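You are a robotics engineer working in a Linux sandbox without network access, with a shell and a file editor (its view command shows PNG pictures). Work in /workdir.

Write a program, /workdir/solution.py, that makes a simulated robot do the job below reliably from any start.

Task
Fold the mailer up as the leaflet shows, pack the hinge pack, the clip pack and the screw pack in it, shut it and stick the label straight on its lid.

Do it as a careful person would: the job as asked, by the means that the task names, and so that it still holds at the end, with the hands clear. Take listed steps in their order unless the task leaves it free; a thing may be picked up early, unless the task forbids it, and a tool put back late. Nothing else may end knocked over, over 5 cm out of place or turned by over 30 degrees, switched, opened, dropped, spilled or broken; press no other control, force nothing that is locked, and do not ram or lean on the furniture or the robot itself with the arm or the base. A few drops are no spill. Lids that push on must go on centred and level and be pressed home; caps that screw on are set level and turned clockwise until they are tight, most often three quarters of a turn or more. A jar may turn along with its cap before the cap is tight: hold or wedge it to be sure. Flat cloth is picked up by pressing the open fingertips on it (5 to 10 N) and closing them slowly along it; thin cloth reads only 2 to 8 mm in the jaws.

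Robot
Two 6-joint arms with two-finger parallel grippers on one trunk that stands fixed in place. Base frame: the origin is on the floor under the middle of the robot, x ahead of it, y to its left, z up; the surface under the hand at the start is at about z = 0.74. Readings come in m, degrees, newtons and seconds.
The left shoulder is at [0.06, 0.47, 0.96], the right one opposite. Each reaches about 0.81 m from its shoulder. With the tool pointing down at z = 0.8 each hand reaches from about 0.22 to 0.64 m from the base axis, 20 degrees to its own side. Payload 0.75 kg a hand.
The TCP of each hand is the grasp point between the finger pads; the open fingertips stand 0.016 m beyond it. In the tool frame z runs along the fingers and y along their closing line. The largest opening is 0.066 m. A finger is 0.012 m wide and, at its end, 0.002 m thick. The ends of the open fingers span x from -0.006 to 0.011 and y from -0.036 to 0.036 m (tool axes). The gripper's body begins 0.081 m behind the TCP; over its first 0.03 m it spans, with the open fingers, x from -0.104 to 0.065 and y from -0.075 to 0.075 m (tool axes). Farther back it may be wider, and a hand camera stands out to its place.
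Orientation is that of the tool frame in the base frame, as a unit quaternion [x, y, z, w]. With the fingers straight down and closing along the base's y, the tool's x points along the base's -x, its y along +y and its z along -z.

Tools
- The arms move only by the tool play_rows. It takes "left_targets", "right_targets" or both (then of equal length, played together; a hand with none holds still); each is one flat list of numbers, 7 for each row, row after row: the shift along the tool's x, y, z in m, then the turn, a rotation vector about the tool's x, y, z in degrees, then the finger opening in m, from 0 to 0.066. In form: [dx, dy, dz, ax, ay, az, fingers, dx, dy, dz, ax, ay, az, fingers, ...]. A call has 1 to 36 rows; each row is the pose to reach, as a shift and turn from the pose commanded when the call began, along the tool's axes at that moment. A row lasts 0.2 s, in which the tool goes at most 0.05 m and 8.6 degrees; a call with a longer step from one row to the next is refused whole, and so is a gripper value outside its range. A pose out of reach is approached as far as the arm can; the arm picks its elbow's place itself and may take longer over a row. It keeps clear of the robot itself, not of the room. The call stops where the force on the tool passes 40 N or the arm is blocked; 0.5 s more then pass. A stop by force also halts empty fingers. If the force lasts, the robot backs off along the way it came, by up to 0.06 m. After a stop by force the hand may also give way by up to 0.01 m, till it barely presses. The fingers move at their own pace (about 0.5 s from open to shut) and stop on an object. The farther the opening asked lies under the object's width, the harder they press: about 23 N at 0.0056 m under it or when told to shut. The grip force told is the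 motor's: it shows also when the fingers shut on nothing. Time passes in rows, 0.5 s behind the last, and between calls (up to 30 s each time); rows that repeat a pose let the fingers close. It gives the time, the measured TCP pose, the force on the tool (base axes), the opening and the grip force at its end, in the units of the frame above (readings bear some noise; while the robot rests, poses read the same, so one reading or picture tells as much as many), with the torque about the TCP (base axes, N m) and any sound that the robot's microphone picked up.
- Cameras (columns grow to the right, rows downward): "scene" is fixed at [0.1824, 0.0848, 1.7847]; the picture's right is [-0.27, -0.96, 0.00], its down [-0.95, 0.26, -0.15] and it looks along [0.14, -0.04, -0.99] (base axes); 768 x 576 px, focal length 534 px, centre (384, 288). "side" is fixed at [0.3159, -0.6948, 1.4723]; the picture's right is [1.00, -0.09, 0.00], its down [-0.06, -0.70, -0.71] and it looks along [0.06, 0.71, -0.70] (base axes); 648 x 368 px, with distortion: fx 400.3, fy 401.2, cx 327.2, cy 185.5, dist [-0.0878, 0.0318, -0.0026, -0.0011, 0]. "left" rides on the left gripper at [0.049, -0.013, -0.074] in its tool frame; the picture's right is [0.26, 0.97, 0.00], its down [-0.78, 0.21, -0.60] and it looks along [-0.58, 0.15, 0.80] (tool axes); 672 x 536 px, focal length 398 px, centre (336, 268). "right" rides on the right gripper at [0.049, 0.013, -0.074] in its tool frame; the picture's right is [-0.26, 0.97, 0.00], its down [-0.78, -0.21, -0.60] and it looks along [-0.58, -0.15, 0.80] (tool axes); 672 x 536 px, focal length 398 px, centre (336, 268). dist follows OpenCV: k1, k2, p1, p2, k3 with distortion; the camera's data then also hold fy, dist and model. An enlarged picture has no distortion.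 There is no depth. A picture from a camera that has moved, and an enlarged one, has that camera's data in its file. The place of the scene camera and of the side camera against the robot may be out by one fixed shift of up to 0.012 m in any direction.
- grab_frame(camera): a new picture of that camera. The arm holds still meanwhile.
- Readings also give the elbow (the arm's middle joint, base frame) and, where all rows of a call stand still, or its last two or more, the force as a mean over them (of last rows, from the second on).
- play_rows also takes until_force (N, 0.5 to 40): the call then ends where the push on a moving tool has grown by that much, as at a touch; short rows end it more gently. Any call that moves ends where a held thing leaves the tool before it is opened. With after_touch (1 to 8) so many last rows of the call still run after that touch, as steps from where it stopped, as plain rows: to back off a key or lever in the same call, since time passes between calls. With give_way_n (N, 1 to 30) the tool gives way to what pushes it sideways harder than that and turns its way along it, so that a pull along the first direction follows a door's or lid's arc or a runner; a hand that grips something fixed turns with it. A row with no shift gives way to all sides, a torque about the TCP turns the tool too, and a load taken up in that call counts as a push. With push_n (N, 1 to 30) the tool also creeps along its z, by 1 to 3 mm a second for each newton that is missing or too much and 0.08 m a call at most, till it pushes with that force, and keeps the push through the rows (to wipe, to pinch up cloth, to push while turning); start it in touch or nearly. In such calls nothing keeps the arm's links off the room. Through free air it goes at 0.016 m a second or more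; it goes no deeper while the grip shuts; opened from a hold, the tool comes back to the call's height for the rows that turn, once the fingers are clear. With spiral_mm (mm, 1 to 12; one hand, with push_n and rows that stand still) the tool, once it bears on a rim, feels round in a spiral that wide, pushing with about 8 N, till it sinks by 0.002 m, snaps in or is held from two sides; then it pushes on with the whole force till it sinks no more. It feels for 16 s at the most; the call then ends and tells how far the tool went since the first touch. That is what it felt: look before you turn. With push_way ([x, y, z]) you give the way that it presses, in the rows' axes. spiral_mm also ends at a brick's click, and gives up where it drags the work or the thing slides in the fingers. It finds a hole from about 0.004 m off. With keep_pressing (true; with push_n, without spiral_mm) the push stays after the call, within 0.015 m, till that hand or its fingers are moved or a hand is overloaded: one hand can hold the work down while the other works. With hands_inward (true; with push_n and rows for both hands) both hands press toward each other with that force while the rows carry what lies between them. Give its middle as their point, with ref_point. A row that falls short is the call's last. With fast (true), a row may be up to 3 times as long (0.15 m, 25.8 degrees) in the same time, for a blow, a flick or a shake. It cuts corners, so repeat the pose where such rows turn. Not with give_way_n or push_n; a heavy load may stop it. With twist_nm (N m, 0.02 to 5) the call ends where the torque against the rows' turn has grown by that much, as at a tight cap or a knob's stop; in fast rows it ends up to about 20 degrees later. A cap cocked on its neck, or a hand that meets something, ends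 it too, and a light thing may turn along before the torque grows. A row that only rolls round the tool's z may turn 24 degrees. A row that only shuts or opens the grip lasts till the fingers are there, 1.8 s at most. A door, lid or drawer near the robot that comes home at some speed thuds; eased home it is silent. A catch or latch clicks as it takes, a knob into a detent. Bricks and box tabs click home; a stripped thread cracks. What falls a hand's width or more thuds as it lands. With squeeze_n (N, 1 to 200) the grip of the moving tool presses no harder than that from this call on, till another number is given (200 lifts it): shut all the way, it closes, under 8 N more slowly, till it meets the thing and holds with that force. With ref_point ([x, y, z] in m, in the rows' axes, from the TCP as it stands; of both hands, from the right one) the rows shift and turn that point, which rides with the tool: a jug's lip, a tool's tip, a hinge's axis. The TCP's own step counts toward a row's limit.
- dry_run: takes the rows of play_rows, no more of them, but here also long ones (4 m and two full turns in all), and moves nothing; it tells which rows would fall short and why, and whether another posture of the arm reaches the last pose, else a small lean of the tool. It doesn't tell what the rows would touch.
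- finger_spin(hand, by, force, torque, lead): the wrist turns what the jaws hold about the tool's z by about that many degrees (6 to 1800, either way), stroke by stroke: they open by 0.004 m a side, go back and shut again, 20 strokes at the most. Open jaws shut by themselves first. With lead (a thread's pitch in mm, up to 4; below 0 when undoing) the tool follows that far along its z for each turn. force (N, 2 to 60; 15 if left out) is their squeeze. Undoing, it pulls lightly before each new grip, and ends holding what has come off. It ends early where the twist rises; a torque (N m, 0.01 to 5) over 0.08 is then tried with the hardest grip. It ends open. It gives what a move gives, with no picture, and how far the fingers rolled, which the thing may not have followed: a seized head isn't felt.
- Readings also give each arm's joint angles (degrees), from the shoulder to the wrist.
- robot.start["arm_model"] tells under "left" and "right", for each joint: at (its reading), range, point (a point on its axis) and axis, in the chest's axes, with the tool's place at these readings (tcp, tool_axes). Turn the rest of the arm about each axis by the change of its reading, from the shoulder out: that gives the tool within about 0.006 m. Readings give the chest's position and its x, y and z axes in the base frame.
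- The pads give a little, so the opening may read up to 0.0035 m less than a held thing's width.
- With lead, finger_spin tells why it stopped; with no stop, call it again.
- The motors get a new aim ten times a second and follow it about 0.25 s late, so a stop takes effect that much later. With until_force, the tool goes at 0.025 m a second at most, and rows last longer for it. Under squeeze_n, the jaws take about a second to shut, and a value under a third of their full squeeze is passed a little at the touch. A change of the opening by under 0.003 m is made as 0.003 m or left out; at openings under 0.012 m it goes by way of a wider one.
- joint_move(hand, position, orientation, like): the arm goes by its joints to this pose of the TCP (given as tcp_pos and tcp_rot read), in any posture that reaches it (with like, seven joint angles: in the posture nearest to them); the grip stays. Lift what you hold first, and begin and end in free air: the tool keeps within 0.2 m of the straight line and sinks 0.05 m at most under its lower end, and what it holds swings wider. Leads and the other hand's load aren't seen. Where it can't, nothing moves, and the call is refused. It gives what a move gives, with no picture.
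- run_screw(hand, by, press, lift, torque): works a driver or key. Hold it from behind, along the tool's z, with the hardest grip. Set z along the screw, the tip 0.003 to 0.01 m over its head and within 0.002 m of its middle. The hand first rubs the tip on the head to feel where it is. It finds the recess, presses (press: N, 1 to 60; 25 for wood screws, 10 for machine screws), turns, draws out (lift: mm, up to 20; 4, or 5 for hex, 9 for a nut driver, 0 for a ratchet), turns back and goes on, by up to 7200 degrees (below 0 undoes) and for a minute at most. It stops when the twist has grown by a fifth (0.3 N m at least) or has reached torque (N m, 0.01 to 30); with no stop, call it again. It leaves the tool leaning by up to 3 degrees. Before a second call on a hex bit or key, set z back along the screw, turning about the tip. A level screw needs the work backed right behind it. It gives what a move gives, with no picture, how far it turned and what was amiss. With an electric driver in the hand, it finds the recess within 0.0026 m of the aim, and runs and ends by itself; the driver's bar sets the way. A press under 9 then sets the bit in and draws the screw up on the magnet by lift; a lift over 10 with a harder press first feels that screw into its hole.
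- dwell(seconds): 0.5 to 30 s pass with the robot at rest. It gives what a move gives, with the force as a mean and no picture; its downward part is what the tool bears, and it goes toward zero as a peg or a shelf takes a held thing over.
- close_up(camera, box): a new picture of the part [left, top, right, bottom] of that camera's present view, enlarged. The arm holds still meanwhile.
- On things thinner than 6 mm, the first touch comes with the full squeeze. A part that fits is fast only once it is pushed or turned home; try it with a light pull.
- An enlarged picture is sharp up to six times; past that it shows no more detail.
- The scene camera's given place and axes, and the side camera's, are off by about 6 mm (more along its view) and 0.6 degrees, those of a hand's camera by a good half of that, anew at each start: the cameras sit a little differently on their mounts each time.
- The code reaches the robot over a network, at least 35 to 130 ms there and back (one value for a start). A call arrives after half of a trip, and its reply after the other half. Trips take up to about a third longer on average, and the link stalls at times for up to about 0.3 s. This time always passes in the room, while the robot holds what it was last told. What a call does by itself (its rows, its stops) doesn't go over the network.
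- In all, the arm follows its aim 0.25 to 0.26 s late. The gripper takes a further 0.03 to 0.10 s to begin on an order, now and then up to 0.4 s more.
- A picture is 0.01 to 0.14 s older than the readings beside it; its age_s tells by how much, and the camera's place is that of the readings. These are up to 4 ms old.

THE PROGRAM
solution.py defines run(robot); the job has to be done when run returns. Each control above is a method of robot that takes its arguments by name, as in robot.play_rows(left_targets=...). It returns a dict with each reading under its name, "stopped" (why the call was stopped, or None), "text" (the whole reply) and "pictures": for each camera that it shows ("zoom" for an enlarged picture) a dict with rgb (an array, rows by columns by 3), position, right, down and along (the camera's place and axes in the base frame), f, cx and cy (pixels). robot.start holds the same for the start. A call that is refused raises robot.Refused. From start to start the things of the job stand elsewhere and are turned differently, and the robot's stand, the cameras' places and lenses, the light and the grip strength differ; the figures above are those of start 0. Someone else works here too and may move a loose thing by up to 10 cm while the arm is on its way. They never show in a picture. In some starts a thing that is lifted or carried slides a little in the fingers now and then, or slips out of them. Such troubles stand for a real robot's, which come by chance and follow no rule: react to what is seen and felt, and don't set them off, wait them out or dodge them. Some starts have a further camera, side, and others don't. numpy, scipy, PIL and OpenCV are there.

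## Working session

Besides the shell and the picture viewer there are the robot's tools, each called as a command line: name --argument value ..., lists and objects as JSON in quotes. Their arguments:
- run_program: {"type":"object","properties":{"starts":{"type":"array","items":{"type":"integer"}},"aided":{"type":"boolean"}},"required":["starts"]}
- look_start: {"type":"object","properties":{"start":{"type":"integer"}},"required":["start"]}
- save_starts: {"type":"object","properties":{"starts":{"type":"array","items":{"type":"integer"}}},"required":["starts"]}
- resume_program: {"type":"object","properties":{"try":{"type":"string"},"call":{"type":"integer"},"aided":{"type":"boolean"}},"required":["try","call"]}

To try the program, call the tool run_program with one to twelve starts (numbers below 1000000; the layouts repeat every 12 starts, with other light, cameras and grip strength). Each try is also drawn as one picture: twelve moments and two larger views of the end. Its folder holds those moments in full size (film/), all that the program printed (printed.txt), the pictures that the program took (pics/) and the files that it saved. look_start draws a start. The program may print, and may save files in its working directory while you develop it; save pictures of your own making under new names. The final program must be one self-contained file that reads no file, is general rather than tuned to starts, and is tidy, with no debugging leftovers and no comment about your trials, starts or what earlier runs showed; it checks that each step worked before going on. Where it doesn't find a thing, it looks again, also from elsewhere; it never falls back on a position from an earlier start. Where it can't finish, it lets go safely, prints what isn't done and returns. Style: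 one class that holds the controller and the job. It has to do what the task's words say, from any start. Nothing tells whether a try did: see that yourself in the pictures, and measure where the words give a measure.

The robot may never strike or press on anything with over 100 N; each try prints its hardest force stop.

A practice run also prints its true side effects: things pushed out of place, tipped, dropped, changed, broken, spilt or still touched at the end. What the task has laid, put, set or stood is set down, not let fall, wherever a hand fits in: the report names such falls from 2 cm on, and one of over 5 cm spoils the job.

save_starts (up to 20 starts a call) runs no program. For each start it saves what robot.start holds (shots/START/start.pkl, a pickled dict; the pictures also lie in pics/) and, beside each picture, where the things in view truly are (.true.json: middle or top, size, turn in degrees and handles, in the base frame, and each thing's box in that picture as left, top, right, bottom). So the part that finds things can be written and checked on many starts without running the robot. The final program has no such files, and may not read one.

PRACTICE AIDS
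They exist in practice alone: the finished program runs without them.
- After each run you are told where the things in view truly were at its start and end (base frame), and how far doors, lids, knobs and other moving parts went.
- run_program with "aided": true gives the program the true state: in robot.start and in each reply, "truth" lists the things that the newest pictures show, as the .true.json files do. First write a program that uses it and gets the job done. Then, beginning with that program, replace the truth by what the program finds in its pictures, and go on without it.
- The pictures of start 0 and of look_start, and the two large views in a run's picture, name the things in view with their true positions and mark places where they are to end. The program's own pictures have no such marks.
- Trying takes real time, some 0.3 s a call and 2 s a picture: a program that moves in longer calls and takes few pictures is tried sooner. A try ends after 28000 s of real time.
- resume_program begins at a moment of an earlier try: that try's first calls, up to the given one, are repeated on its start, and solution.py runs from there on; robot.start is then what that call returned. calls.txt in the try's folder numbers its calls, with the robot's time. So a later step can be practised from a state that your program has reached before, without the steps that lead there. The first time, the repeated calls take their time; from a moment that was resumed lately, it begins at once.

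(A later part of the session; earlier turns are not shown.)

```bash
cd /workdir; cat src/e_fold.py src/i_job.py src/z_run.py
```

```text
    # ------------------------------------------------------------------ ways of folding
    def give(self, h, way):
        """How many mm the fingertips yield to each newton along that way."""
        axes, points, tip, _ = chain(h, self.goal[h])
        levers = np.cross(axes, tip - points) @ turn("z", self.yaw) @ way
        return (levers ** 2 / STIFFNESS).sum() / 1000

    def swing(self, h, stops, within=1.5, most=5):
        """Follows stops along a flap's arc, then pushes on along it till the fingertips are at the last one."""
        self.go(h, *stops, step=10)
        way, push, more = unit(stops[-1][0] - stops[-2][0]), self.push[h], 0
        for _ in range(5):
            short = -self.lag(h) @ way
            if abs(short) < within or not -1.5 < more < most:
                break
            more = np.clip(more + 0.8 * short / self.give(h, way), -1.5, most)
            print('  more', round(short, 1), round(more, 1))
            self.go(h, (None, None, None, push + more * way), (None,))

    def stroke(self, h, panel, keys, angle, push=1):
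        """The stop of a stroke at that angle of the panel's crease."""
        keys = A(keys, float)
        x, y, z, azimuth, pitch, roll, opening, force = (np.interp(angle, keys[:, 0], column) for column in keys.T[1:])
        point, tool = posed(h, (x, y, z), azimuth, pitch, roll)
        axes, shift, _ = panels({**self.folds, panel: angle})[panel]
        across = tool[:, 1] * np.sign(tool[2, 1])
        return axes @ point + shift + opening / 2 * across, tool, opening, push * force * axes[:, 2]

    def fold(self, h, panel, keys, start, end, step=5):
        """Takes a panel from its rest to that angle, holds it while the crease sets and lets it spring back."""
        self.swing(h, [self.stroke(h, panel, keys, a, np.clip((a - start) / 30, 0, 1))
                       for a in np.linspace(start, end, 2 + int((end - start) / step))])
        self.call("dwell", seconds=9)
        self.show('held', h); self.ang()
        rest = SET * end
        self.go(h, *[self.stroke(h, panel, keys, a, max(0, a - rest) / (end - rest))
                     for a in np.arange(end, rest - 15, -8)], step=15)
        self.folds[panel] = rest
        if panel in ("front", "back") and end > 140:        # the flat ears were bent back on the side walls
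            self.folds.update({(panel + " ear", side): -20.0 for side in (-1, 1)})

    def push_over(self, h, panel, keys, end, lead, step=5):
        """Folds a panel with shut fingers that come up behind it from `lead` away."""
        start = self.folds[panel] - 4
        place, tool, _, push = self.stroke(h, panel, keys, start)
        place = place - lead * unit(push)
        self.fly(**{h: (place - 70 * tool[:, 2], tool, 0)})
        self.go(h, (place,), step=20)
        self.settle(h, within=2.5)
        self.fold(h, panel, keys, start, end, step)
        self.back_off(h, 70)

    def crank(self, h, edge, tool, radius, angle, force, lift, aside=0):
        """Lifts a flat flap by its edge: the lower pad is pushed against it and takes it along on its arc.

        Tells how much higher than planned the pad got."""
        across = tool[:, 1] * np.sign(tool[2, 1])
        edge, inward = edge + 33 * across, unit(across * [1, 1, 0])
        self.fly(**{h: (edge - 9 * inward + 30 * UP, tool, 66)})
        self.go(h, (edge - 9 * inward + 6 * UP,), step=13)
        self.settle(h, within=1.2)
        self.go(h, (edge - 8 * inward,), (None, None, None, -4 * UP), step=3)
        foot = edge + self.lag(h)[2] * UP
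        self.go(h, *[(foot - 8 * (1 - u) * inward, None, None, 3 * u * inward - 1.5 * UP) for u in (0.25, 0.5, 0.75, 1)])
        if self.lag(h) @ inward < -3:       # the tip has stuck on the table
            self.go(h, (foot + UP, None, None, 2 * inward), (None,), (foot,))
        self.go(h, (None, None, None, 3 * inward - 5 * UP), (None,))
        self.go(h, (None, None, None, force * (inward + aside) - 4 * UP), (None, None, None, force * (inward + aside)))
        met, top, stops = self.lag(h) @ inward, np.radians(angle), []
        if met > 9:
            raise Trouble("the finger missed a flap's edge")
        for a in np.r_[1.5 / radius, np.linspace(3 / radius, top, int(radius * top / 2.5))]:
            radial, along = np.cos(a) * inward - np.sin(a) * UP, np.cos(a) * UP + np.sin(a) * inward
            stops.append((foot + (max(met, 0) + radius) * inward - radius * radial, None, None,
                          force * min(1, 1.75 - 1.2 * a / top) * (radial + aside) + lift * min(4 * a, 1) * along))
        self.swing(h, stops, within=3, most=2.5)
        print('crank', force, (foot - edge)[2].round(1), round(met, 1), self.lag(h))
        beyond = self.lag(h)[2]
        self.go(h, (None, None, None, 0 * UP), (self.aim(h)[0] * UP + (edge - 9 * inward) * [1, 1, 0],), step=15)
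        return beyond

    def slip_under(self, h, place, tool, length):
        """Feels for the table and takes the lower finger that far inward under a raised edge, to that place."""
        start = place + [length * SIDE[h], 0, 0]
        self.fly(**{h: (start + [7 * SIDE[h], 0, 21], tool, 66)})
        self.go(h, (start + 7 * UP,), step=15)
        self.settle(h, within=1.5)
        self.go(h, (start,), (None, None, None, -3 * UP), step=4)
        clear = (self.lag(h)[2] + 2) * UP       # a tip that rubs on the table digs in
        self.go(h, (start + clear, None, None, 0 * UP), (place + clear, None, None, [-SIDE[h], 0, 0]), step=4)

    def back_off(self, h, length=60):
        """Draws a hand back along its fingers."""
        place, tool = self.aim(h)
        self.go(h, (None, None, None, 0 * UP), (place - length * tool[:, 2],))

    # ------------------------------------------------------------------ the walls
    def lift_back(self, attempt):
        """Gets a finger under the left wing and turns lid and back wall up like a page."""
        if attempt == 2 or not self.folds["wing", -1]:
            self.press(22, right=(A([70, 180, 3.0]), pointing(170, 60)))
            beyond = self.crank("left", *posed("left", (132.7, 180, 0), 180, 82, 90), 45, 34, 4.5, 1.3)
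            self.folds["wing", -1] = 14
            self.release("right")
            if beyond > 5.5:        # a wing that keeps too much of its fold would be in the side wall's way
                place, tool = posed("left", (120, 175, 6), 180, 80)
                self.fly(left=(place + 45 * UP, tool, 0))
                self.go("left", (place + 18 * UP,), (place, None, None, -2 * UP), *[(None,)] * 20, step=6)
                self.ang('flattened')
                self.release("left")
        self.press(22, right=(A([25, -16, 6.0]), pointing(110, 55), 66))
        self.ang('cranked', 'left')
        place, tool = self.stroke("left", "back", PAGE, 0)[:2]
        self.slip_under("left", place + [-3, 0, -9], tool, 26)
        self.ang('under', 'left')
        self.fold("left", "back", PAGE, 0, 88)
        self.back_off("left")
        self.release("right")

    def crease_back(self, attempt):
        """Pushes the raised lid over from behind, so that the back wall is left standing."""
        self.press(22, right=(*BACK_HOLD, 66))
        if self.folds["back"] < 66:
            self.push_over("left", "back", BACK, 128, 7)
        self.push_over("left", "back", BACK_LOW, 151 + 2 * min(attempt, 2), 8)
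        self.release("right")

    def raise_front(self, attempt):
        """Lifts the front wall by its edge if it lies flat, and pushes it over so that it is left standing."""
        self.press(22, right=(A([71, 22, 3.0]), pointing(174, 45, 93)))
        if self.folds["front"] < 15:
            self.crank("left", *posed("left", (-57, -109, 0), 90, 79, 90), 55, 45, 6.5, 2.4, A([0.1, 0, 0]))
            self.folds["front"] = 22
            self.ang('cranked')
        start = max(24, self.folds["front"] - 7)
        place, tool = self.stroke("left", "front", FRONT, start)[:2]
        self.fly(left=(place + [0, -13, 45], tool, 66))
        self.go("left", (place + [0, -13, 0],), step=15)
        self.settle("left")
        self.go("left", (place,), step=5)
        self.fold("left", "front", FRONT, start, 152 + 4 * (start > 66))
        self.go("left", (self.aim("left")[0] + [0, -5, 50],))
        self.release("right", up=15)

    def ears_in(self, h):
        return all(self.folds[name, SIDE[h]] > 72 for name in EARS) and min(self.folds["front"], self.folds["back"]) > 84

    def fold_ears(self, h, attempt):
        """Pushes the ears of one end in, low down where their walls give least, and sets the walls upright again."""
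        for name in EARS:
            ear = name, SIDE[h]
            if self.folds[ear] <= 72:
                self.push_over(h, ear, EARS[name], 149 + 4 * attempt, 10 if self.folds[ear] > 10 else 24, 8)
        for wall in NUDGE:
            if not self.locked or self.folds[wall] <= 84:
                self.nudge(h, wall)

    def nudge(self, h, wall):
        """Pushes a wall upright again; folding an ear leans it outward."""
        stops = [self.stroke(h, wall, NUDGE[wall], angle, 0.5) for angle in range(62, 101, 4)]
        place, tool = stops[0][:2]
        self.fly(**{h: (place - 60 * tool[:, 2], tool, 0)})
        self.go(h, *stops, (None,), (None,), step=15)
        self.show('nudged', h); self.ang()
        self.go(h, *[(*stop[:3], 0 * UP) for stop in stops[-3::-2]], step=15)
        self.back_off(h)

    def side_stops(self, h, keys):
        """The stops of a stroke across a side's creases."""
        stops = []
        for x, z, pitch, opening, push_x, push_z in keys:
            place, tool = posed(h, (x, -17, z), 180, pitch, -90)
            tool = turn("x", 5) @ tool
            stops.append((place + opening / 2 * tool[:, 1] * np.sign(SIDE[h] * tool[0, 1]), tool, opening,
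                          A([SIDE[h] * push_x, 0, push_z])))
        return stops

    def clear_of_feeder(self, start, place, tool):
        """The first place for the mailer, from there leftward, at which the right hand in that pose keeps clear of the feeder."""
        for where in start + np.outer(range(0, 81, 10), [0, 1]):
            if clearance((self.room - [*where, self.table]) @ turn("z", -90), place, tool, 66) > 24:
                break
        print('aside', where)
        return where

    def raise_side(self, h, attempt):
        """Gets a finger under a side, stands it up and turns its top over the ears, so that both creases are set."""
        outer, top, inner = side_folds(SIDE[h], SIDE_STATES[0])
        if self.folds[outer] + self.folds[top] + self.folds[inner] < 22:
            self.crank(h, *posed(h, (212.7, -8, 0), 180, 82, -90), 59, 45, 4 + min(attempt, 2) / 2, 1.1)
        self.ang('cranked')
        self.slip_under(h, *self.stroke(h, outer, OUTER, 0)[:2], 30)
        self.ang('under')
        self.go(h, *[self.stroke(h, outer, OUTER, angle) for angle in range(5, 91, 5)])
        self.ang('upright')
        self.folds[outer] = 90
        for angles in ((0, 12, 24, 36), (46, 56, 66, 76, 86)):
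            self.swing(h, [self.stroke(h, top, TOP, angle) for angle in angles])
            self.ang('top')
        self.call("dwell", seconds=5)
        self.go(h, *[self.stroke(h, top, TOP, angle, 0) for angle in (70, 45)])
        self.go(h, (self.aim(h)[0] + [20 * SIDE[h], 0, 50],), step=15)
        self.folds.update(side_folds(SIDE[h], (50, 42, 18)))

    def roll_side(self, h, again):
        """Turns the inner wall over and down, and pinches it to the outer wall till its tabs are over the slots."""
        tip = spot(self.folds, ("inner", SIDE[h]), 212.7 * SIDE[h], 0)
        stops = self.side_stops(h, (ROLL_LOW if again and tip[2] < 78 and abs(tip[0]) < 100 else ROLL_HIGH) + ROLL)
        print('tip', tip)
        self.fly(**{h: stops[0][:3]})
        self.go(h, *stops[1:-4], step=7)
        self.ang('rolled')
        self.go(h, *stops[-4:], step=4)
        self.ang('down')
        for stop in self.side_stops(h, PINCH):
            self.go(h, stop, (None,), squeeze_n=20)
        self.ang('pinched')
        self.go(h, (None, None, 0), (None,), squeeze_n=5)
        self.go(h, (None, None, 0, -16 * UP), *[(None,)] * 5)
        self.ang('pushed')
        self.go(h, (None, None, None, 0 * UP), (None,), (None, None, 30), (None,), (self.aim(h)[0] + 70 * UP,))
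        self.folds.update({(name, SIDE[h]): 90.0 for name in ("front ear", "back ear", "outer", "top", "inner")})

    def lock_side(self, h, force):
        """Presses on a rolled wall so that its tabs click into the floor."""
        place, tool = posed(h, (93, -14, 60), 180, 80, -90)
        self.fly(**{h: (place + 22 * UP, turn("x", 5) @ tool, 0)})
        self.go(h, (place + 10 * UP,))
        self.settle(h, within=1.2)
        self.go(h, (place,), (place - 2 * UP, None, None, -force * UP), *[(None,)] * 4, step=4)
        self.ang('locked')
        self.release(h, up=60)

    def close_side(self, h, attempt):
        """Rolls a raised side over the ears and locks it; if its two tabs weren't heard, it is pressed once more."""
        standing = self.folds["outer", SIDE[h]] > 80
        self.locked.discard(SIDE[h])
        if not standing:
            self.clicks = 0
            for wall in () if self.locked else NUDGE:
                self.nudge(h, wall)
            self.roll_side(h, attempt > 0)
        self.lock_side(h, 20 if standing else 15)
        print('clicks', self.clicks)
        if standing or self.clicks >= 2:
            self.locked.add(SIDE[h])

    # ------------------------------------------------------------------ the job
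    def achieve(self, what, where, step, done, *doubtful, holder=None, tries=4):
        """Does a step, with the mailer at that place and held down, till a look at it shows that it has worked."""
        def held_step():
            self.bring(where)
            if holder:
                self.hold_end(holder)
                self.ang('held', holder)
            step(attempt)
            if holder:
                self.release(holder, up=max(40, 85 - self.aim(holder)[0][2]))

        self.todo = what
        for attempt in self.attempts(what, tries):
            self.venture(held_step)
            self.look(*doubtful)
            if done():
                return
        raise Trouble(f"{tries} tries did not do it")

    def fold_end(self, h, where, roomy):
        """Folds the ears of one end in, raises its side wall at the roomy place and rolls it over them."""
        side = SIDE[h]
        self.achieve(f"the {h} ears", where, lambda attempt: self.fold_ears(h, attempt), lambda: self.ears_in(h),
                     *[(name, side) for name in EARS], "front", "back", holder=OTHER[h])
        self.achieve(f"the {h} side wall", roomy, lambda attempt: self.raise_side(h, attempt),
                     lambda: self.folds["outer", side] > 42, ("outer", side), holder=OTHER[h])
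        self.achieve(f"the {h} inner wall", where, lambda attempt: self.close_side(h, attempt),
                     lambda: side in self.locked and self.folds["outer", side] > 80, ("outer", side), holder=OTHER[h])
        self.folds.update(side_folds(side, SIDE_STATES[-1]), front=90.0, back=89.0)

    def fold_tray(self):
        self.achieve("raising the lid", HOME, self.lift_back, lambda: self.folds["back"] > 25, "back")
        self.achieve("the front wall", LEFT_WORK, self.raise_front, lambda: self.folds["front"] > 84, "front", tries=6)
        self.achieve("the back wall", self.clear_of_feeder(LEFT_WORK, *BACK_HOLD), self.crease_back,
                     lambda: self.folds["back"] > 85.5, "back")
        self.fold_end("left", LEFT_WORK, LEFT_WORK)
        place, tool = self.stroke("right", ("outer", 1), OUTER, 0)[:2]
        self.fold_end("right", RIGHT_WORK, self.clear_of_feeder(RIGHT_WORK, place + [30, 0, 0], tool))

    def pack(self, name):
        def done():
            self.locate(name)
            return name in self.laid and self.stowed(name)

        self.locate(name)
        self.achieve(f"the {name}", RIGHT_WORK, lambda _: self.stow("left", name), done, tries=6)

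    def shut(self):
        self.achieve("the tuck flap", RIGHT_WORK, lambda attempt: self.crease_tuck("left", 116 + 5 * attempt),
                     lambda: self.look_aside("tuck", 45, 170, 50) > 50, holder="right")
        for h in HANDS:
            self.achieve(f"the {h} wing", RIGHT_WORK, lambda attempt: self.crease_wing(h, 170 + 2 * attempt),
                         lambda: self.folds["wing", SIDE[h]] > 78, ("wing", SIDE[h]))
        self.achieve("shutting the lid", RIGHT_WORK, lambda attempt: self.shut_lid("left", attempt),
                     self.lid_is_shut, "lid")

    def work(self):
        self.get_ready()
        self.view_room()
        self.make_room()
        self.fold_tray()
        for name in PACKS:
            self.pack(name)
        self.shut()
        self.achieve("the label", LABEL_WORK, lambda _: self.stick_label(), self.labelled)
        self.achieve("pressing the label down", LABEL_WORK, lambda _: self.dab_label("left"), self.lid_is_shut)
        self.park(*HANDS)

    def finish(self):
        """Does the job; where it cannot be finished, lets go and tells what is left."""
        try:
            self.work()
        except Trouble as trouble:
            print(f"Not done: {self.todo} and all that follows ({trouble}).")
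            self.let_go()
            with suppress(Trouble):
                self.park(*HANDS)
        else:
            print("The mailer is folded, packed, shut and labelled.")


def run(robot):
    Job(robot).finish()
```

```bash
cd /workdir; cat src/f_pack.py src/g_shut.py
```

```text
    # ------------------------------------------------------------------ the packs
    def find_pack(self, view, name):
        """Where a view shows a pack: its foot in the base frame, its yaw and its size as it lies; or None."""
        channel, least, (length, width, height), _ = PACKS[name]
        own = view.soft[..., channel]
        mask = (own - np.delete(view.soft, channel, 2).max(2)) / (own + 20) > least
        mask = cv2.morphologyEx(mask.astype(np.uint8), cv2.MORPH_CLOSE, np.ones((7, 7), np.uint8))
        ways, found = A([turn("z", angle)[:2, 0] for angle in range(0, 360, 10)]).T, []
        for blob in cv2.findContours(mask, cv2.RETR_EXTERNAL, cv2.CHAIN_APPROX_SIMPLE)[0]:
            pixels = cv2.convexHull(blob)[:, 0] + 0.5
            outline = view.point(pixels, self.table + height)
            middle, area = outline.mean(0), cv2.contourArea(outline[:, :2].astype(np.float32))
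            ahead = (middle - view.place) @ view.axes[:, 2] > 0
            if not (ahead and 0.25 < area / (length * width) < 3 and 170 < middle[0] < 760 and abs(middle[1]) < 640):
                continue
            scale = norm(middle - view.place) / view.f
            lidward = unit(view.pixel(middle + turn("z", self.yaw)[:, 1]) - view.pixel(middle)) @ ways > 0.1
            slack = np.where(lidward & self.over_floor(middle), 0, np.inf)      # the lid may hide its far end
            for size, yaw in product(A([(length, width, height), (length, height, width)]), (0, 60, 120)):
                def misfit(x):
                    corners = (CUBE * size) @ turn("z", x[2]).T + [x[0], x[1], self.table]
                    return scale * np.minimum(slack, (view.pixel(corners) @ ways).max(0) - (pixels @ ways).max(0) - 0.5)
                fit = least_squares(misfit, [*middle[:2], yaw], loss="cauchy", f_scale=1.5, max_nfev=30)
                found.append((fit.cost + 25 * (size[2] > height), A([*fit.x[:2], self.table]), fit.x[2], size))
        self.cost = min(found, key=lambda f: f[0])[0] if found else None
        return min(found, key=lambda f: f[0])[1:] if found else None

    def locate(self, name):
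        """Notes where a pack lies, by the scene camera or else by the left hand's from several places."""
        for view in self.looks("left", (400, 570), (430, 150), (300, 300), (430, 400), (280, 500), (330, 0)):
            seen = self.find_pack(view, name)
            if seen and not view.hand:
                seen = self.find_pack(self.scene_view(seen[0], 300), name)
            if seen:
                self.packs[name] = seen
                print('locate', name, seen, self.cost)
                return
        raise Trouble(f"the {name} is not to be seen")

    def still_there(self, h, name, place, tool):
        """Brings a hand over a place on a pack and measures the pack from there; tells whether it lay as expected."""
        foot, yaw, _ = self.packs[name]
        self.fly(**{h: (place + 62 * UP + 12 * tool[:, 0], tool, 66)})
        self.call("dwell", seconds=0.5)
        seen = self.find_pack(self.hand_view(h), name)
        if seen is None:
            raise Trouble(f"the {name} is not where it was")
        self.packs[name] = seen
        print('seen', name, seen, self.cost, seen[0] - foot)
        return norm(seen[0] - foot) < 14 and abs(wrap(seen[1] - yaw, 180)) < 20

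    def pack_top(self, name):
        """Points on a pack's top, in the base frame."""
        foot, yaw, size = self.packs[name]
        return foot + (PACK_TOP * size) @ turn("z", yaw).T

    def in_the_way(self, name, shift=0, margin=0):
        """Whether a pack would hinder the folding, once it is shifted so."""
        return (abs((self.pack_top(name) + shift)[:, None, :2] - WORK_AREAS[:, 0]) < WORK_AREAS[:, 1] + margin).all(-1).any()

    def over_floor(self, place):
        return (abs(self.local(place)[:2]) < [90, 54]).all()

    def in_mailer(self, name):
        return self.over_floor(self.packs[name][0])

    def stowed(self, name):
        """Whether a pack lies at its place in the mailer and leaves room for wings and tuck flap."""
        top = self.local(self.pack_top(name))[:, :2]
        return (abs(top - [0, 14]) < [82, 50]).all() and abs(top[:, 0].mean() - PACKS[name][3][0]) < 14

    def plan_slide(self, h, name):
        """Track and tool axes for a fingertip that slides a pack: in the mailer to its place, else to a free spot."""
        def effort(track):
            crowding = [max(0, 62 - norm(points - place).min()) for place in track[1:]]
            return norm(track[-1] - start) + 2 * sum(crowding) + 6 * crowding[-1]

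        foot, _, size = self.packs[name]
        start, points = self.local(foot) + size * UP, self.obstacles(h, name)
        if self.in_mailer(name):
            track = np.linspace(start, [*PACKS[name][3], start[2]], 3) + 3 * UP
        else:
            spots = A(list(product(range(300, 561, 20), range(290, 471, 20), [self.table])))
            track = min((np.linspace(start, self.local(spot) + size * UP, 3 + int(norm(spot - foot) / 20))
                         for spot in spots if not self.in_the_way(name, spot - foot, 12)), key=effort)
        tools = [pointing(azimuth - self.yaw, pitch, 180) for pitch in (78, 62) for azimuth in (-35, 0, -70, 35, -105)]
        return track, max(tools, key=lambda tool: min(
            min(20, clearance(points, place, tool)) - 30 * (not self.easy(h, place, tool)) for place in track))

    def slide_pack(self, h, name):
        """Slides a pack with a fingertip on its top; the mailer is held if the pack lies in it."""
        if self.in_mailer(name):
            self.hold_end(OTHER[h])
            self.drag({h: self.plan_slide(h, name)}, 6)
            self.release(OTHER[h])
            return
        track, tool = self.plan_slide(h, name)
        if not self.still_there(h, name, track[0] - 10 * UP, tool):
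            raise Trouble(f"the {name} has been moved")
        print('slide', name, self.world(track[0]), self.world(track[-1]))
        self.drag({h: self.plan_slide(h, name)}, 6)

    def make_room(self):
        """Slides packs aside that lie where the mailer's left end is to be folded."""
        self.todo = "making room"
        for _ in range(8):
            for name in PACKS:
                self.locate(name)
            hindering = [name for name in PACKS if self.in_the_way(name)]
            if not hindering:
                break
            self.venture(lambda: self.slide_pack("left", max(hindering, key=lambda name: self.packs[name][0][1])))
            self.park("left")

    def grasp_for(self, h, name):
        """Fingertip place and tool axes with which a hand can take a pack by its long sides, or None."""
        foot, yaw, size = self.packs[name]
        place, points = self.local(foot) + (size[2] - 11 + 3 * self.in_mailer(name)) * UP, self.obstacles(h, name)

        def ease(tool):
            joints = [self.solve(h, place + way, tool) for way in (0, 62 * UP + 12 * tool[:, 0])]
            if any(q is None for q in joints):
                return -1
            return min(12, clearance(points, place, tool, size[1] + 20), *(min(q[2] - 20, q[4] - 10, 175 - abs(q[5])) for q in joints))

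        tool = max((pointing(yaw - self.yaw + flip, pitch, 180) for pitch in (72, 81, 62) for flip in (0, 180)), key=ease)
        return (place, tool) if ease(tool) > 3 else None

    def holding(self, h, name):
        if abs(self.opening(h) + 1.5 - self.packs[name][2][1]) > 5:
            raise Trouble(f"the {name} is not in the fingers")

    def close_in(self, h, name):
        """Brings a hand over a pack and checks its place from there; gives the grasp, or None if there is none."""
        for _ in range(4):
            grasp = self.grasp_for(h, name)
            if grasp is None or self.still_there(h, name, *grasp):
                return self.grasp_for(h, name)
        raise Trouble(f"the {name} keeps moving")

    def take_pack(self, h, name, place, tool):
        """Grips a pack gently and lifts it clear."""
        self.fly(**{h: (place + 26 * UP, tool, self.packs[name][2][1] + 20)})
        self.settle(h, within=1.5)
        self.go(h, (place,), step=10)
        if self.lag(h)[2] > 4:
            raise Trouble(f"a finger came down on the {name}")
        self.go(h, (None, None, 0), (None,), (None,), squeeze_n=12)
        self.holding(h, name)
        self.go(h, (place + (34 + 42 * self.in_mailer(name)) * UP,), step=12)
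        self.holding(h, name)

    def carry_pack(self, h, name):
        """Carries a pack to beside the mailer, where the hand has room to turn."""
        joints = [self.goal[h]] + [row[0] for row in self.route(h, A([270 * SIDE[h], -45, 55]), pointing(90, 88, 180), 0, name)]
        self.play({h: [(a + (b - a) * k / 3, 0, 0 * UP) for a, b in zip(joints, joints[1:]) for k in (1, 2, 3)]})
        self.holding(h, name)

    def put_pack(self, h, name):
        """Sets a pack down at its place in the mailer, the hand leaning off the side wall."""
        (x, y), size = PACKS[name][3], self.packs[name][2]
        place, tool = A([x, y, size[2] - 8 + abs(x) / 12]), turn("y", -x / 4) @ pointing(90, 72, 180)
        above = place + 68 * UP + [0, -16, 0]
        self.go(h, ([180 * SIDE[h], -40, above[2] + 6], pointing(90, 82, 180)), step=20)
        self.holding(h, name)
        self.check_place()
        self.go(h, (above, tool), step=20)
        self.holding(h, name)
        self.go(h, (place + 24 * UP,), step=15)
        self.settle(h, within=1.2)
        self.go(h, (place,), (None, None, None, -3 * UP), step=6)
        self.holding(h, name)
        self.go(h, (None, None, size[1] + 6, 0 * UP), (None,))
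        self.go(h, (place - 25 * tool[:, 2],), (above + 15 * UP,), step=12)

    def set_down(self, h):
        """Lowers what a hand may hold till it bears on something."""
        while self.grip[h] == 0 and self.opening(h) > 10 and self.aim(h)[0][2] > 9 and self.lag(h)[2] < 5:
            self.go(h, (self.aim(h)[0] - 6 * UP,))

    def stow(self, h, name):
        """Puts a pack into the mailer, or slides it if the fingers have no room round it."""
        self.laid.discard(name)
        grasp = self.close_in(h, name)
        if grasp is None:
            self.slide_pack(h, name)
        else:
            try:
                self.take_pack(h, name, *grasp)
                self.carry_pack(h, name)
                self.put_pack(h, name)
            except Trouble:
                self.set_down(h)
                raise
        self.laid.add(name)

    # ------------------------------------------------------------------ the lid
    def crease_wing(self, h, angle):
        """Pushes a wing over while the other hand, astride the front wall, presses on the floor."""
        holder, stops = OTHER[h], []
        for y, z, pitch in ((-62, 85, 72), (-61, 28, 75), (-65, 13, 86), (-66, 3, 90)):
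            place, tool = posed(holder, (0, y, z), 90, pitch, 82)
            stops.append((place, turn("y", 7 * SIDE[holder]) @ tool, 56))
        self.fly(**{holder: stops[0]})
        self.settle(holder, within=3)
        self.go(holder, *stops[1:3], step=15)
        self.settle(holder, within=1.5)
        self.go(holder, stops[3], (None, None, None, -22 * UP), step=6)
        self.ang('held')
        self.push_over(h, ("wing", SIDE[h]), WING, angle, 14, 7)
        self.go(holder, (None, None, None, 0 * UP), *stops[2::-1], step=15)

    def crease_tuck(self, h, angle):
        """Clamps the tuck flap by its corner and turns it about its crease."""
        def stop(angle, opening, back=0):
            axes, shift, _ = panels({**self.folds, "tuck": angle})["tuck"]
            place, tool = posed(h, (52, 238, 1.5), 208, 0, -90)
            return axes @ (place - back * tool[:, 2]) + shift, axes @ tool, opening

        start, rest = self.folds["tuck"], SET * angle
        self.fly(**{h: stop(start, 36, 60)})
        self.go(h, stop(start, 36), step=20)
        self.settle(h, within=1.5)
        self.go(h, stop(start, 0), (None,), squeeze_n=12)
        self.ang('clamped')
        self.go(h, *[(*stop(a, 0), [0, 0.8, 0]) for a in np.linspace(start, angle, 20)[1:]])
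        self.call("dwell", seconds=4)
        self.ang('tuck')
        self.go(h, *[(*stop(a, 0), 0 * UP) for a in np.linspace(angle, rest, 8)[1:]])
        self.go(h, stop(rest, 26), (None,), stop(rest, 26, 60))
        self.folds["tuck"] = rest

    def shut_stops(self, h, keys):
        stops = []
        for lid, y, pitch, opening, push_y, push_z in keys:
            tool = turn("y", 14 * SIDE[h]) @ pointing(90, pitch, -90 * SIDE[h])
            far = spot({"back": 91, "lid": lid - 1}, "lid", -8 * SIDE[h], y, 0)
            stops.append((far - opening / 2 * tool[:, 1] * np.sign(tool[1, 1]), tool, opening, A([0, push_y, push_z])))
        return stops

    def pinch_stop(self, h, lid, tuck):
        """The stop at which the fingertips hold lid and tuck flap at these angles."""
        folds = {"back": 91, "lid": lid - 1, "tuck": tuck}
        _, y, z = spot(folds, "lid", 0, 176, 0) - spot(folds, "tuck", 0, 254, 0)
        pitch = 92 - np.degrees(np.arctan2(z, y))
        return self.shut_stops(h, [(lid, 176, pitch, min(66, np.hypot(y, z)), -0.2, -0.3 - (lid - 46) / 12)])[0]

    def tuck_in(self, h, most):
        """Tips the lid forward and pinches the tuck flap in, to that angle, as it nears the front wall.

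        Till then the other hand holds the mailer by its side wall's top, in front of the wing."""
        holder, tipped = OTHER[h], self.folds["lid"] > 35
        self.press(16, inward=[-1.3 * SIDE[holder], 0, 0], **{holder: (*posed(holder, (90, -32, 61), 180, 24), 28)})
        self.ang('held')
        stops = self.shut_stops(h, STRADDLE[1:2] if tipped else TIP_LID)
        self.fly(**{h: (stops[0][0] + 55 * UP, *stops[0][1:3])})
        self.go(h, stops[0], step=20)
        for stop in stops[1:]:
            self.go(h, stop, step=8)
            if self.lag(h)[2] > 14:
                raise Trouble("the lid does not go down")
        if not tipped:
            self.call("dwell", seconds=8)
            self.ang('tipped')
        self.go(h, *self.shut_stops(h, STRADDLE[2:] if tipped else STRADDLE), step=12)
        self.ang('rest')
        for tuck in np.linspace(72, most, 8):
            place, tool, opening, push = self.pinch_stop(h, 47, tuck)
            self.go(h, (place, tool, None, push), (place, tool, opening), squeeze_n=20)
        self.ang('pinched')
        self.go(h, self.pinch_stop(h, 54, most), self.pinch_stop(h, 61, most), step=5)
        self.ang('61')
        self.release(holder, up=8)
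        self.back_off(holder)
        self.ang('free')
        self.go(h, self.pinch_stop(h, 66, most - 3), self.pinch_stop(h, 70, most - 10), step=5)
        self.ang('70')

    def shut_lid(self, h, attempt):
        """Gets the tuck flap behind the front wall and presses the lid home."""
        stops = self.shut_stops(h, PRESS_LID)
        if self.folds["lid"] < 68:
            self.tuck_in(h, 128 + 4 * attempt)
        else:
            stops = stops[2:]
            self.fly(**{h: (stops[0][0] + 50 * UP, *stops[0][1:3])})
        self.go(h, *stops, step=5)
        self.call("dwell", seconds=8)
        self.ang('shut')
        self.release(h, up=50)
        self.folds.update(LID_STATES[-1])

    def look_aside(self, panel, y, z, pitch):
        """Measures a crease from the left side, as a view from above does not show how high its panel stands."""
        self.fly(left=(*posed("left", (190, y, z), 180, pitch), 66))
        self.call("dwell", seconds=0.5)
        frame = self.origin, self.yaw
        self.fit(self.hand_view("left"), [panel])
        self.origin, self.yaw = frame
        return self.folds[panel]

    def lid_is_shut(self):
        self.folds.update(LID_STATES[-1])
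        self.look_aside("lid", -25, 135, 55)
        self.look()
        return self.folds["lid"] > 82
```

```bash
cd /workdir; cat src/dev.py; cat dev/full.py dev/final.py; ls runs | tail -30; for d in runs/116_start8[36] runs/116_start9[0-4]; do echo $d; ls $d | head -30 | tr '\n' ' '; echo; done
```

```text
import pickle, os, time, traceback
np.set_printoptions(precision=2, suppress=True, linewidth=200)
def print(*a):
    with open('log.txt', 'a') as f: f.write(' '.join(map(str, a)) + '\n')
def _enc(o):
    if isinstance(o,View): return {'__view__':{k:v for k,v in vars(o).items() if k!='soft'}}
    if isinstance(o,dict): return {k:_enc(v) for k,v in o.items()}
    if isinstance(o,(list,tuple)): return type(o)(_enc(v) for v in o)
    return o
def _dec(o):
    if isinstance(o,dict):
        if '__view__' in o:
            v=View.__new__(View); v.hand=None; v.cast=1; v.__dict__.update(o['__view__']); v.soft=cv2.GaussianBlur(v.rgb.astype(np.float32),(0,0),0.7)/v.cast; return v
        return {k:_dec(v) for k,v in o.items()}
    if isinstance(o,(list,tuple)): return type(o)(_dec(v) for v in o)
    return o
def dump(o,p): pickle.dump(_enc(o),open(p,'wb'))
def undump(p): return _dec(pickle.load(open(p,'rb')))
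AB={'left':'L','right':'R','front':'f','back':'b','outer':'o','inner':'i','wall':'w','top':'t','ear':'e'}
class Dev(Job):
    def __init__(s, robot, load=None):
        s.T={}; s.n=0; s.k=0; s.t0=time.time()
        if load:
            s.folds={}; s.cast=dict.fromkeys(('scene',*HANDS),1); s.room=ROOM; s.clicks=0; s.locked=set(); s.laid=set(); s.packs={}; s.bent={h:1 for h in HANDS}; s.__dict__.update(undump(load)); s.folds={**dict.fromkeys(list(PANELS)[1:],0.),**s.folds}; s.seen=dict(s.folds); s.robot=robot; s.k=0; s.trace=0; s.t0=time.time()
        else:
            super().__init__(robot); s.cams=dict(robot.start['pictures'])
            for t in robot.start.get('truth') or []: s.T[t['name']]=dict(t,t=0)
    def call(s,name,**a):
        r=super().call(name,**a); s.n+=1
        for t in r.get('truth') or []: s.T[t['name']]=dict(t,t=s.now['t'])
        if r.get('stopped'): print('STOP',s.n,r['stopped'])
        for l in r.get('text','').split('\n'):
            if name not in ('grab_frame','close_up') and l.strip() and not l.startswith(('t:','left_','right_','left joints','right joints','chest','truth','stops so far','stopped in')): print('TEXT',s.n,s.now['t'],l[:200])
        return r
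    def play(s,plans,*a,**k):
        for h,p in plans.items():
            Q=A([r[0] for r in p])
            if abs(Q[:,4]).min()<18 and not k.get('fast'): print('near singular',s.n,h,Q[abs(Q[:,4]).argmin()].round())
        try: super().play(plans,*a,**k)
        finally:
            if not k.get('fast'):
                print(f"~ {s.n} t={s.now['t']:.1f} "+' | '.join(f"{h[0]} p={s.pose(h)[0].round(1)} e={s.lag(h).round(1)} F={s.push[h].round(1)} op={s.opening(h):.0f}" for h in HANDS if h in plans or norm(s.push[h])>0))
    def check(s,name):
        d={k:v for k,v in s.__dict__.items() if k!='robot'}; dump(d,f'ck_{name}.pkl'); print(f'== checkpoint {name} call {s.n} t={s.now["t"]}')
    def show(s,tag,*hs):
        for h in hs:
            p,R=s.pose(h); a,Ra=s.aim(h)
            print(f"{tag} t={s.now['t']} {h[0]} p={np.round(p,1)} err={np.round(p-a,1)} rot={np.round(rotvec(R@Ra.T),1)} op={s.opening(h):.1f}")
    def snap(s,name,cams=('scene',),at=(0,30,30),size=420):
        s.k+=1
        for c in cams:
            if c in HANDS: p=s.call('grab_frame',camera=c)['pictures'][c]
            else:
                C=View(s.cams[c]); P=s.world(at); u,v=C.pixel(P); hh,ww=C.rgb.shape[:2]
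                w=min(size*C.f/norm(P-C.place)/2,ww/2,hh/2*4/3); h=w*.75; u=np.clip(u,w,ww-w); v=np.clip(v,h,hh-h)
                p=s.call('close_up',camera=c,box=[int(u-w),int(v-h),int(u+w),int(v+h)])['pictures']['zoom']
            cv2.imwrite(f's{s.k:03d}_{name}_{c}.png'.replace(' ','_'),p['rgb'][:,:,::-1])
        s.state(name)
    def state(s,tag=''):
        o=[]
        for n,t in sorted(s.T.items()):
            if 'now' in t and t['t']>=s.now['t']-.01 and abs(t['now'])>.5: o.append(''.join(AB.get(w,w) for w in n.split()[1:])+f"={t['now']:.0f}")
        m=s.T.get('mailer')
        if m: print(f'  #{s.k}',tag,'box',np.round(s.local(A(m['centre'])*1000)),round(wrap(m['yaw']-s.yaw)),'tilt',m['tilt'],'' if m['t']>=s.now['t']-.01 else '(old)',' '.join(o))
def run(robot):
    try: main(robot)
    except Exception: print("\n".join(l[:160] for l in traceback.format_exc().split("\n") if "^^" not in l))
def lower(place,tool,g):
    y=tool[:,1]*np.sign(tool[2,1]); return A(place,float)+y*(g/2+2)
def _ang(s,tag='',*cams):
    if not s.T: return
    s.snap(str(tag),cams=[c for c in ('side','scene') if c in s.cams]+list(cams),size=440)
Dev.ang=_ang
def _angle(s,name):
    s.call('grab_frame',camera='scene'); t=s.T.get('mailer '+name)
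    return round(t['now'],1) if t and t['t']>=s.now['t']-.01 else None
Dev.angle=_angle
NAMES={'front':'front wall','back':'back wall','lid':'lid','tuck':'tuck flap'}
for m_,n_ in ((-1,'left'),(1,'right')):
    for k_,t_ in (('front ear','front ear'),('back ear','back ear'),('wing','lid wing'),('outer','outer wall'),('top','wall top'),('inner','inner wall')): NAMES[k_,m_]=n_+' '+t_
def _true(s): return {k:s.T['mailer '+n]['now'] for k,n in NAMES.items() if 'mailer '+n in s.T and s.T['mailer '+n]['t']>=s.now['t']-.01}
Dev.true=_true
def _keep(s,name,view,doubt=()):
    s.k+=1; cv2.imwrite(f's{s.k:03d}_{name}.png',view.rgb[:,:,::-1])
    dump(dict(hid=s.hidden(view),doubt=doubt,view=view,T=s.T,true=s.true(),origin=s.origin,yaw=s.yaw,folds=dict(s.folds),table=s.table),f'g{s.k:03d}_{name}.pkl')
Dev.keep=_keep
def load(robot,name='cal',run='024'):
    import glob
    F=[(abs(undump(f)['now']['t']-robot.start['t']),f) for f in glob.glob(f'/workdir/runs/{run}_start*/ck_{name}.pkl')]
    print('load',min(F)); return Dev(robot,load=min(F)[1])
def _fit(j,v,doubt=()):
    before=j.origin,j.yaw,dict(j.folds); j.lastview=None
    q=Job.fit(j,v,doubt); j.lastq=q
    if j.T:
        after=j.origin,j.yaw,j.folds; j.origin,j.yaw,j.folds=before
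        j.call("grab_frame",camera="scene"); j.keep('_'.join(map(nm,doubt))[:30] or 'look',v,doubt); j.origin,j.yaw,j.folds=after; j.state('look')
    else:
        j.k+=1; cv2.imwrite(f's{j.k:03d}_look.png',v.rgb[:,:,::-1])
        dump(dict(hid=j.hidden(v),doubt=doubt,view=v,T={},true={},origin=before[0],yaw=before[1],folds=before[2],table=j.table),f'g{j.k:03d}_look.pkl')
    T=j.true()
    print('     fit',round(q,3),j.origin[:2].round(1),round(j.yaw,1),' '.join(f"{nm(k)}={a:.0f}"+(f"({T[k]:.0f})" if k in T else '') for k,a in j.folds.items() if k in doubt or k in ('front','back') or (k[0] in ('top','inner') and ('outer',k[1]) in doubt)))
    return q
Dev.fit=_fit
def nm(k): return k if isinstance(k,str) else k[0].replace(' ear','E')+'LR'[k[1]>0]

class Enough(Exception): pass
def _attempts(j,what,tries):
    skip=getattr(j,'skip',None); first=0
    if getattr(j,'ending',0): raise Enough
    if skip: j.skip=None; first=int(skip[-1])
    if getattr(j,'until',None) and j.until in what: j.ending=1
    for a in range(first,tries):
        print('=====',what,a,j.n,j.now['t']); j.check(f'{what}{a}'.replace(' ','_')); yield a
Dev.attempts=_attempts
def _skipper(name):
    def f(j,*a,**k):
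        skip=getattr(j,'skip',None)
        if skip and not (name=='achieve' and a[0].replace(' ','_')==skip[:-1]): return
        return getattr(Job,name)(j,*a,**k)
    setattr(Dev,name,f)
for n_ in ('achieve','get_ready','view_room','make_room','locate'): _skipper(n_)
def resume(robot,until=None):
    import glob
    F=sorted((abs(float(l.split('t=')[1])-robot.start['t']),f,l.split()[2]) for f in glob.glob('/workdir/runs/*/log.txt') if f>'/workdir/runs/089' for l in open(f) if l.startswith('== checkpoint') and l.split()[2][-1].isdigit())
    T=robot.start['t']; G=[]
    for d,f,n in F:
        if d>40: break
        c=undump(os.path.dirname(f)+f'/ck_{n}.pkl'); L=open(os.path.dirname(f)+'/calls.txt').read().split('\n') if os.path.exists(os.path.dirname(f)+'/calls.txt') else []
        if any(l.startswith(f"{c['n']} {T:.1f} s") for l in L): G.append((d,os.path.dirname(f)+f'/ck_{n}.pkl',n))
    F=sorted(G,key=lambda g:g[1])[::-1]
    print('resume',F[0]); j=Dev(robot,load=F[0][1]); j.skip=F[0][2]; j.until=until; j.ending=0
    return j
def finish(j):
    try: j.work(); print('ALL DONE')
    except Enough: print('ENOUGH')
    except Trouble as t:
        print('NOT DONE',j.todo,t); j.let_go()
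    j.snap('end',size=400); j.check('end')
def main(robot):
    finish(Dev(robot))
import glob,re,sys
s=''.join(open(f).read() for f in sorted(glob.glob('/workdir/src/[a-z]_*.py')))
out=[]
for l in s.split('\n'):
    t=l.strip()
    if t.startswith(("print('","self.show(","self.ang(","self.snap(","self.check(","self.cost =")): continue
    out.append(l)
s='\n'.join(out).replace('self.attempts(what, tries)','range(tries)').replace('self.fit_error','errors_left').replace('errors_left','left_over')
s=re.sub(r'(\S)\n(    # -----)',r'\1\n\n\2',s).replace('class Job:\n\n    # ---','class Job:\n    # ---')
s=re.sub(r'(\S)\n(    def )',lambda m:m[0],s)
open(sys.argv[1] if sys.argv[1:] else '/workdir/solution.py','w').write(s)
114_start77
114_start78
114_start79
114_start80
114_start81
114_start82
115_start79
116_start83
116_start84
116_start85
116_start86
116_start87
116_start88
116_start89
116_start90
116_start91
116_start92
116_start93
116_start94
117_start84
118_start85
119_start84
120_start85
121_start84
122_start85
123_start84
124_start85
125_start84
126_start84
127_start86
runs/116_start83
calls.txt ck_end.pkl ck_pressing_the_label_down0.pkl ck_raising_the_lid0.pkl ck_shutting_the_lid0.pkl ck_the_back_wall0.pkl ck_the_clip_pack0.pkl ck_the_front_wall0.pkl ck_the_hinge_pack0.pkl ck_the_label0.pkl ck_the_left_ears0.pkl ck_the_left_inner_wall0.pkl ck_the_left_side_wall0.pkl ck_the_left_wing0.pkl ck_the_right_ears0.pkl ck_the_right_inner_wall0.pkl ck_the_right_inner_wall1.pkl ck_the_right_side_wall0.pkl ck_the_right_wing0.pkl ck_the_right_wing1.pkl ck_the_screw_pack0.pkl ck_the_tuck_flap0.pkl film film.png g001_look.pkl g002_look.pkl g003_look.pkl g004_look.pkl g005_look.pkl g006_look.pkl 
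runs/116_start86
calls.txt ck_end.pkl ck_pressing_the_label_down0.pkl ck_raising_the_lid0.pkl ck_shutting_the_lid0.pkl ck_the_back_wall0.pkl ck_the_clip_pack0.pkl ck_the_front_wall0.pkl ck_the_hinge_pack0.pkl ck_the_label0.pkl ck_the_left_ears0.pkl ck_the_left_inner_wall0.pkl ck_the_left_side_wall0.pkl ck_the_left_wing0.pkl ck_the_right_ears0.pkl ck_the_right_inner_wall0.pkl ck_the_right_side_wall0.pkl ck_the_right_wing0.pkl ck_the_screw_pack0.pkl ck_the_tuck_flap0.pkl film film.png g001_look.pkl g002_look.pkl g003_look.pkl g004_look.pkl g005_look.pkl g006_look.pkl g007_look.pkl g008_look.pkl 
runs/116_start90
calls.txt ck_end.pkl ck_pressing_the_label_down0.pkl ck_raising_the_lid0.pkl ck_shutting_the_lid0.pkl ck_the_back_wall0.pkl ck_the_clip_pack0.pkl ck_the_front_wall0.pkl ck_the_hinge_pack0.pkl ck_the_label0.pkl ck_the_left_ears0.pkl ck_the_left_inner_wall0.pkl ck_the_left_side_wall0.pkl ck_the_left_wing0.pkl ck_the_right_ears0.pkl ck_the_right_inner_wall0.pkl ck_the_right_side_wall0.pkl ck_the_right_wing0.pkl ck_the_screw_pack0.pkl ck_the_tuck_flap0.pkl film film.png g001_look.pkl g002_look.pkl g003_look.pkl g004_look.pkl g005_look.pkl g006_look.pkl g007_look.pkl g008_look.pkl 
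runs/116_start91
calls.txt ck_end.pkl ck_pressing_the_label_down0.pkl ck_raising_the_lid0.pkl ck_shutting_the_lid0.pkl ck_the_back_wall0.pkl ck_the_clip_pack0.pkl ck_the_front_wall0.pkl ck_the_hinge_pack0.pkl ck_the_label0.pkl ck_the_left_ears0.pkl ck_the_left_inner_wall0.pkl ck_the_left_side_wall0.pkl ck_the_left_wing0.pkl ck_the_right_ears0.pkl ck_the_right_inner_wall0.pkl ck_the_right_side_wall0.pkl ck_the_right_wing0.pkl ck_the_screw_pack0.pkl ck_the_screw_pack1.pkl ck_the_tuck_flap0.pkl film film.png g001_look.pkl g002_look.pkl g003_look.pkl g004_look.pkl g005_look.pkl g006_look.pkl g007_look.pkl 
runs/116_start92
calls.txt ck_end.pkl ck_pressing_the_label_down0.pkl ck_raising_the_lid0.pkl ck_shutting_the_lid0.pkl ck_the_back_wall0.pkl ck_the_back_wall1.pkl ck_the_clip_pack0.pkl ck_the_front_wall0.pkl ck_the_hinge_pack0.pkl ck_the_label0.pkl ck_the_left_ears0.pkl ck_the_left_inner_wall0.pkl ck_the_left_side_wall0.pkl ck_the_left_wing0.pkl ck_the_right_ears0.pkl ck_the_right_inner_wall0.pkl ck_the_right_side_wall0.pkl ck_the_right_wing0.pkl ck_the_screw_pack0.pkl ck_the_tuck_flap0.pkl film film.png g001_look.pkl g002_look.pkl g003_look.pkl g004_look.pkl g005_look.pkl g006_look.pkl g007_look.pkl 
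runs/116_start93
calls.txt ck_end.pkl ck_pressing_the_label_down0.pkl ck_raising_the_lid0.pkl ck_shutting_the_lid0.pkl ck_the_back_wall0.pkl ck_the_clip_pack0.pkl ck_the_front_wall0.pkl ck_the_hinge_pack0.pkl ck_the_hinge_pack1.pkl ck_the_label0.pkl ck_the_left_ears0.pkl ck_the_left_inner_wall0.pkl ck_the_left_side_wall0.pkl ck_the_left_wing0.pkl ck_the_right_ears0.pkl ck_the_right_inner_wall0.pkl ck_the_right_side_wall0.pkl ck_the_right_wing0.pkl ck_the_screw_pack0.pkl ck_the_tuck_flap0.pkl film film.png g001_look.pkl g002_look.pkl g003_look.pkl g004_look.pkl g005_look.pkl g006_look.pkl g007_look.pkl 
runs/116_start94
calls.txt ck_end.pkl ck_pressing_the_label_down0.pkl ck_raising_the_lid0.pkl ck_shutting_the_lid0.pkl ck_the_back_wall0.pkl ck_the_clip_pack0.pkl ck_the_front_wall0.pkl ck_the_hinge_pack0.pkl ck_the_label0.pkl ck_the_left_ears0.pkl ck_the_left_inner_wall0.pkl ck_the_left_side_wall0.pkl ck_the_left_wing0.pkl ck_the_right_ears0.pkl ck_the_right_inner_wall0.pkl ck_the_right_side_wall0.pkl ck_the_right_wing0.pkl ck_the_screw_pack0.pkl ck_the_tuck_flap0.pkl film film.png g001_look.pkl g002_look.pkl g003_look.pkl g004_look.pkl g005_look.pkl g006_look.pkl g007_look.pkl g008_look.pkl 
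```

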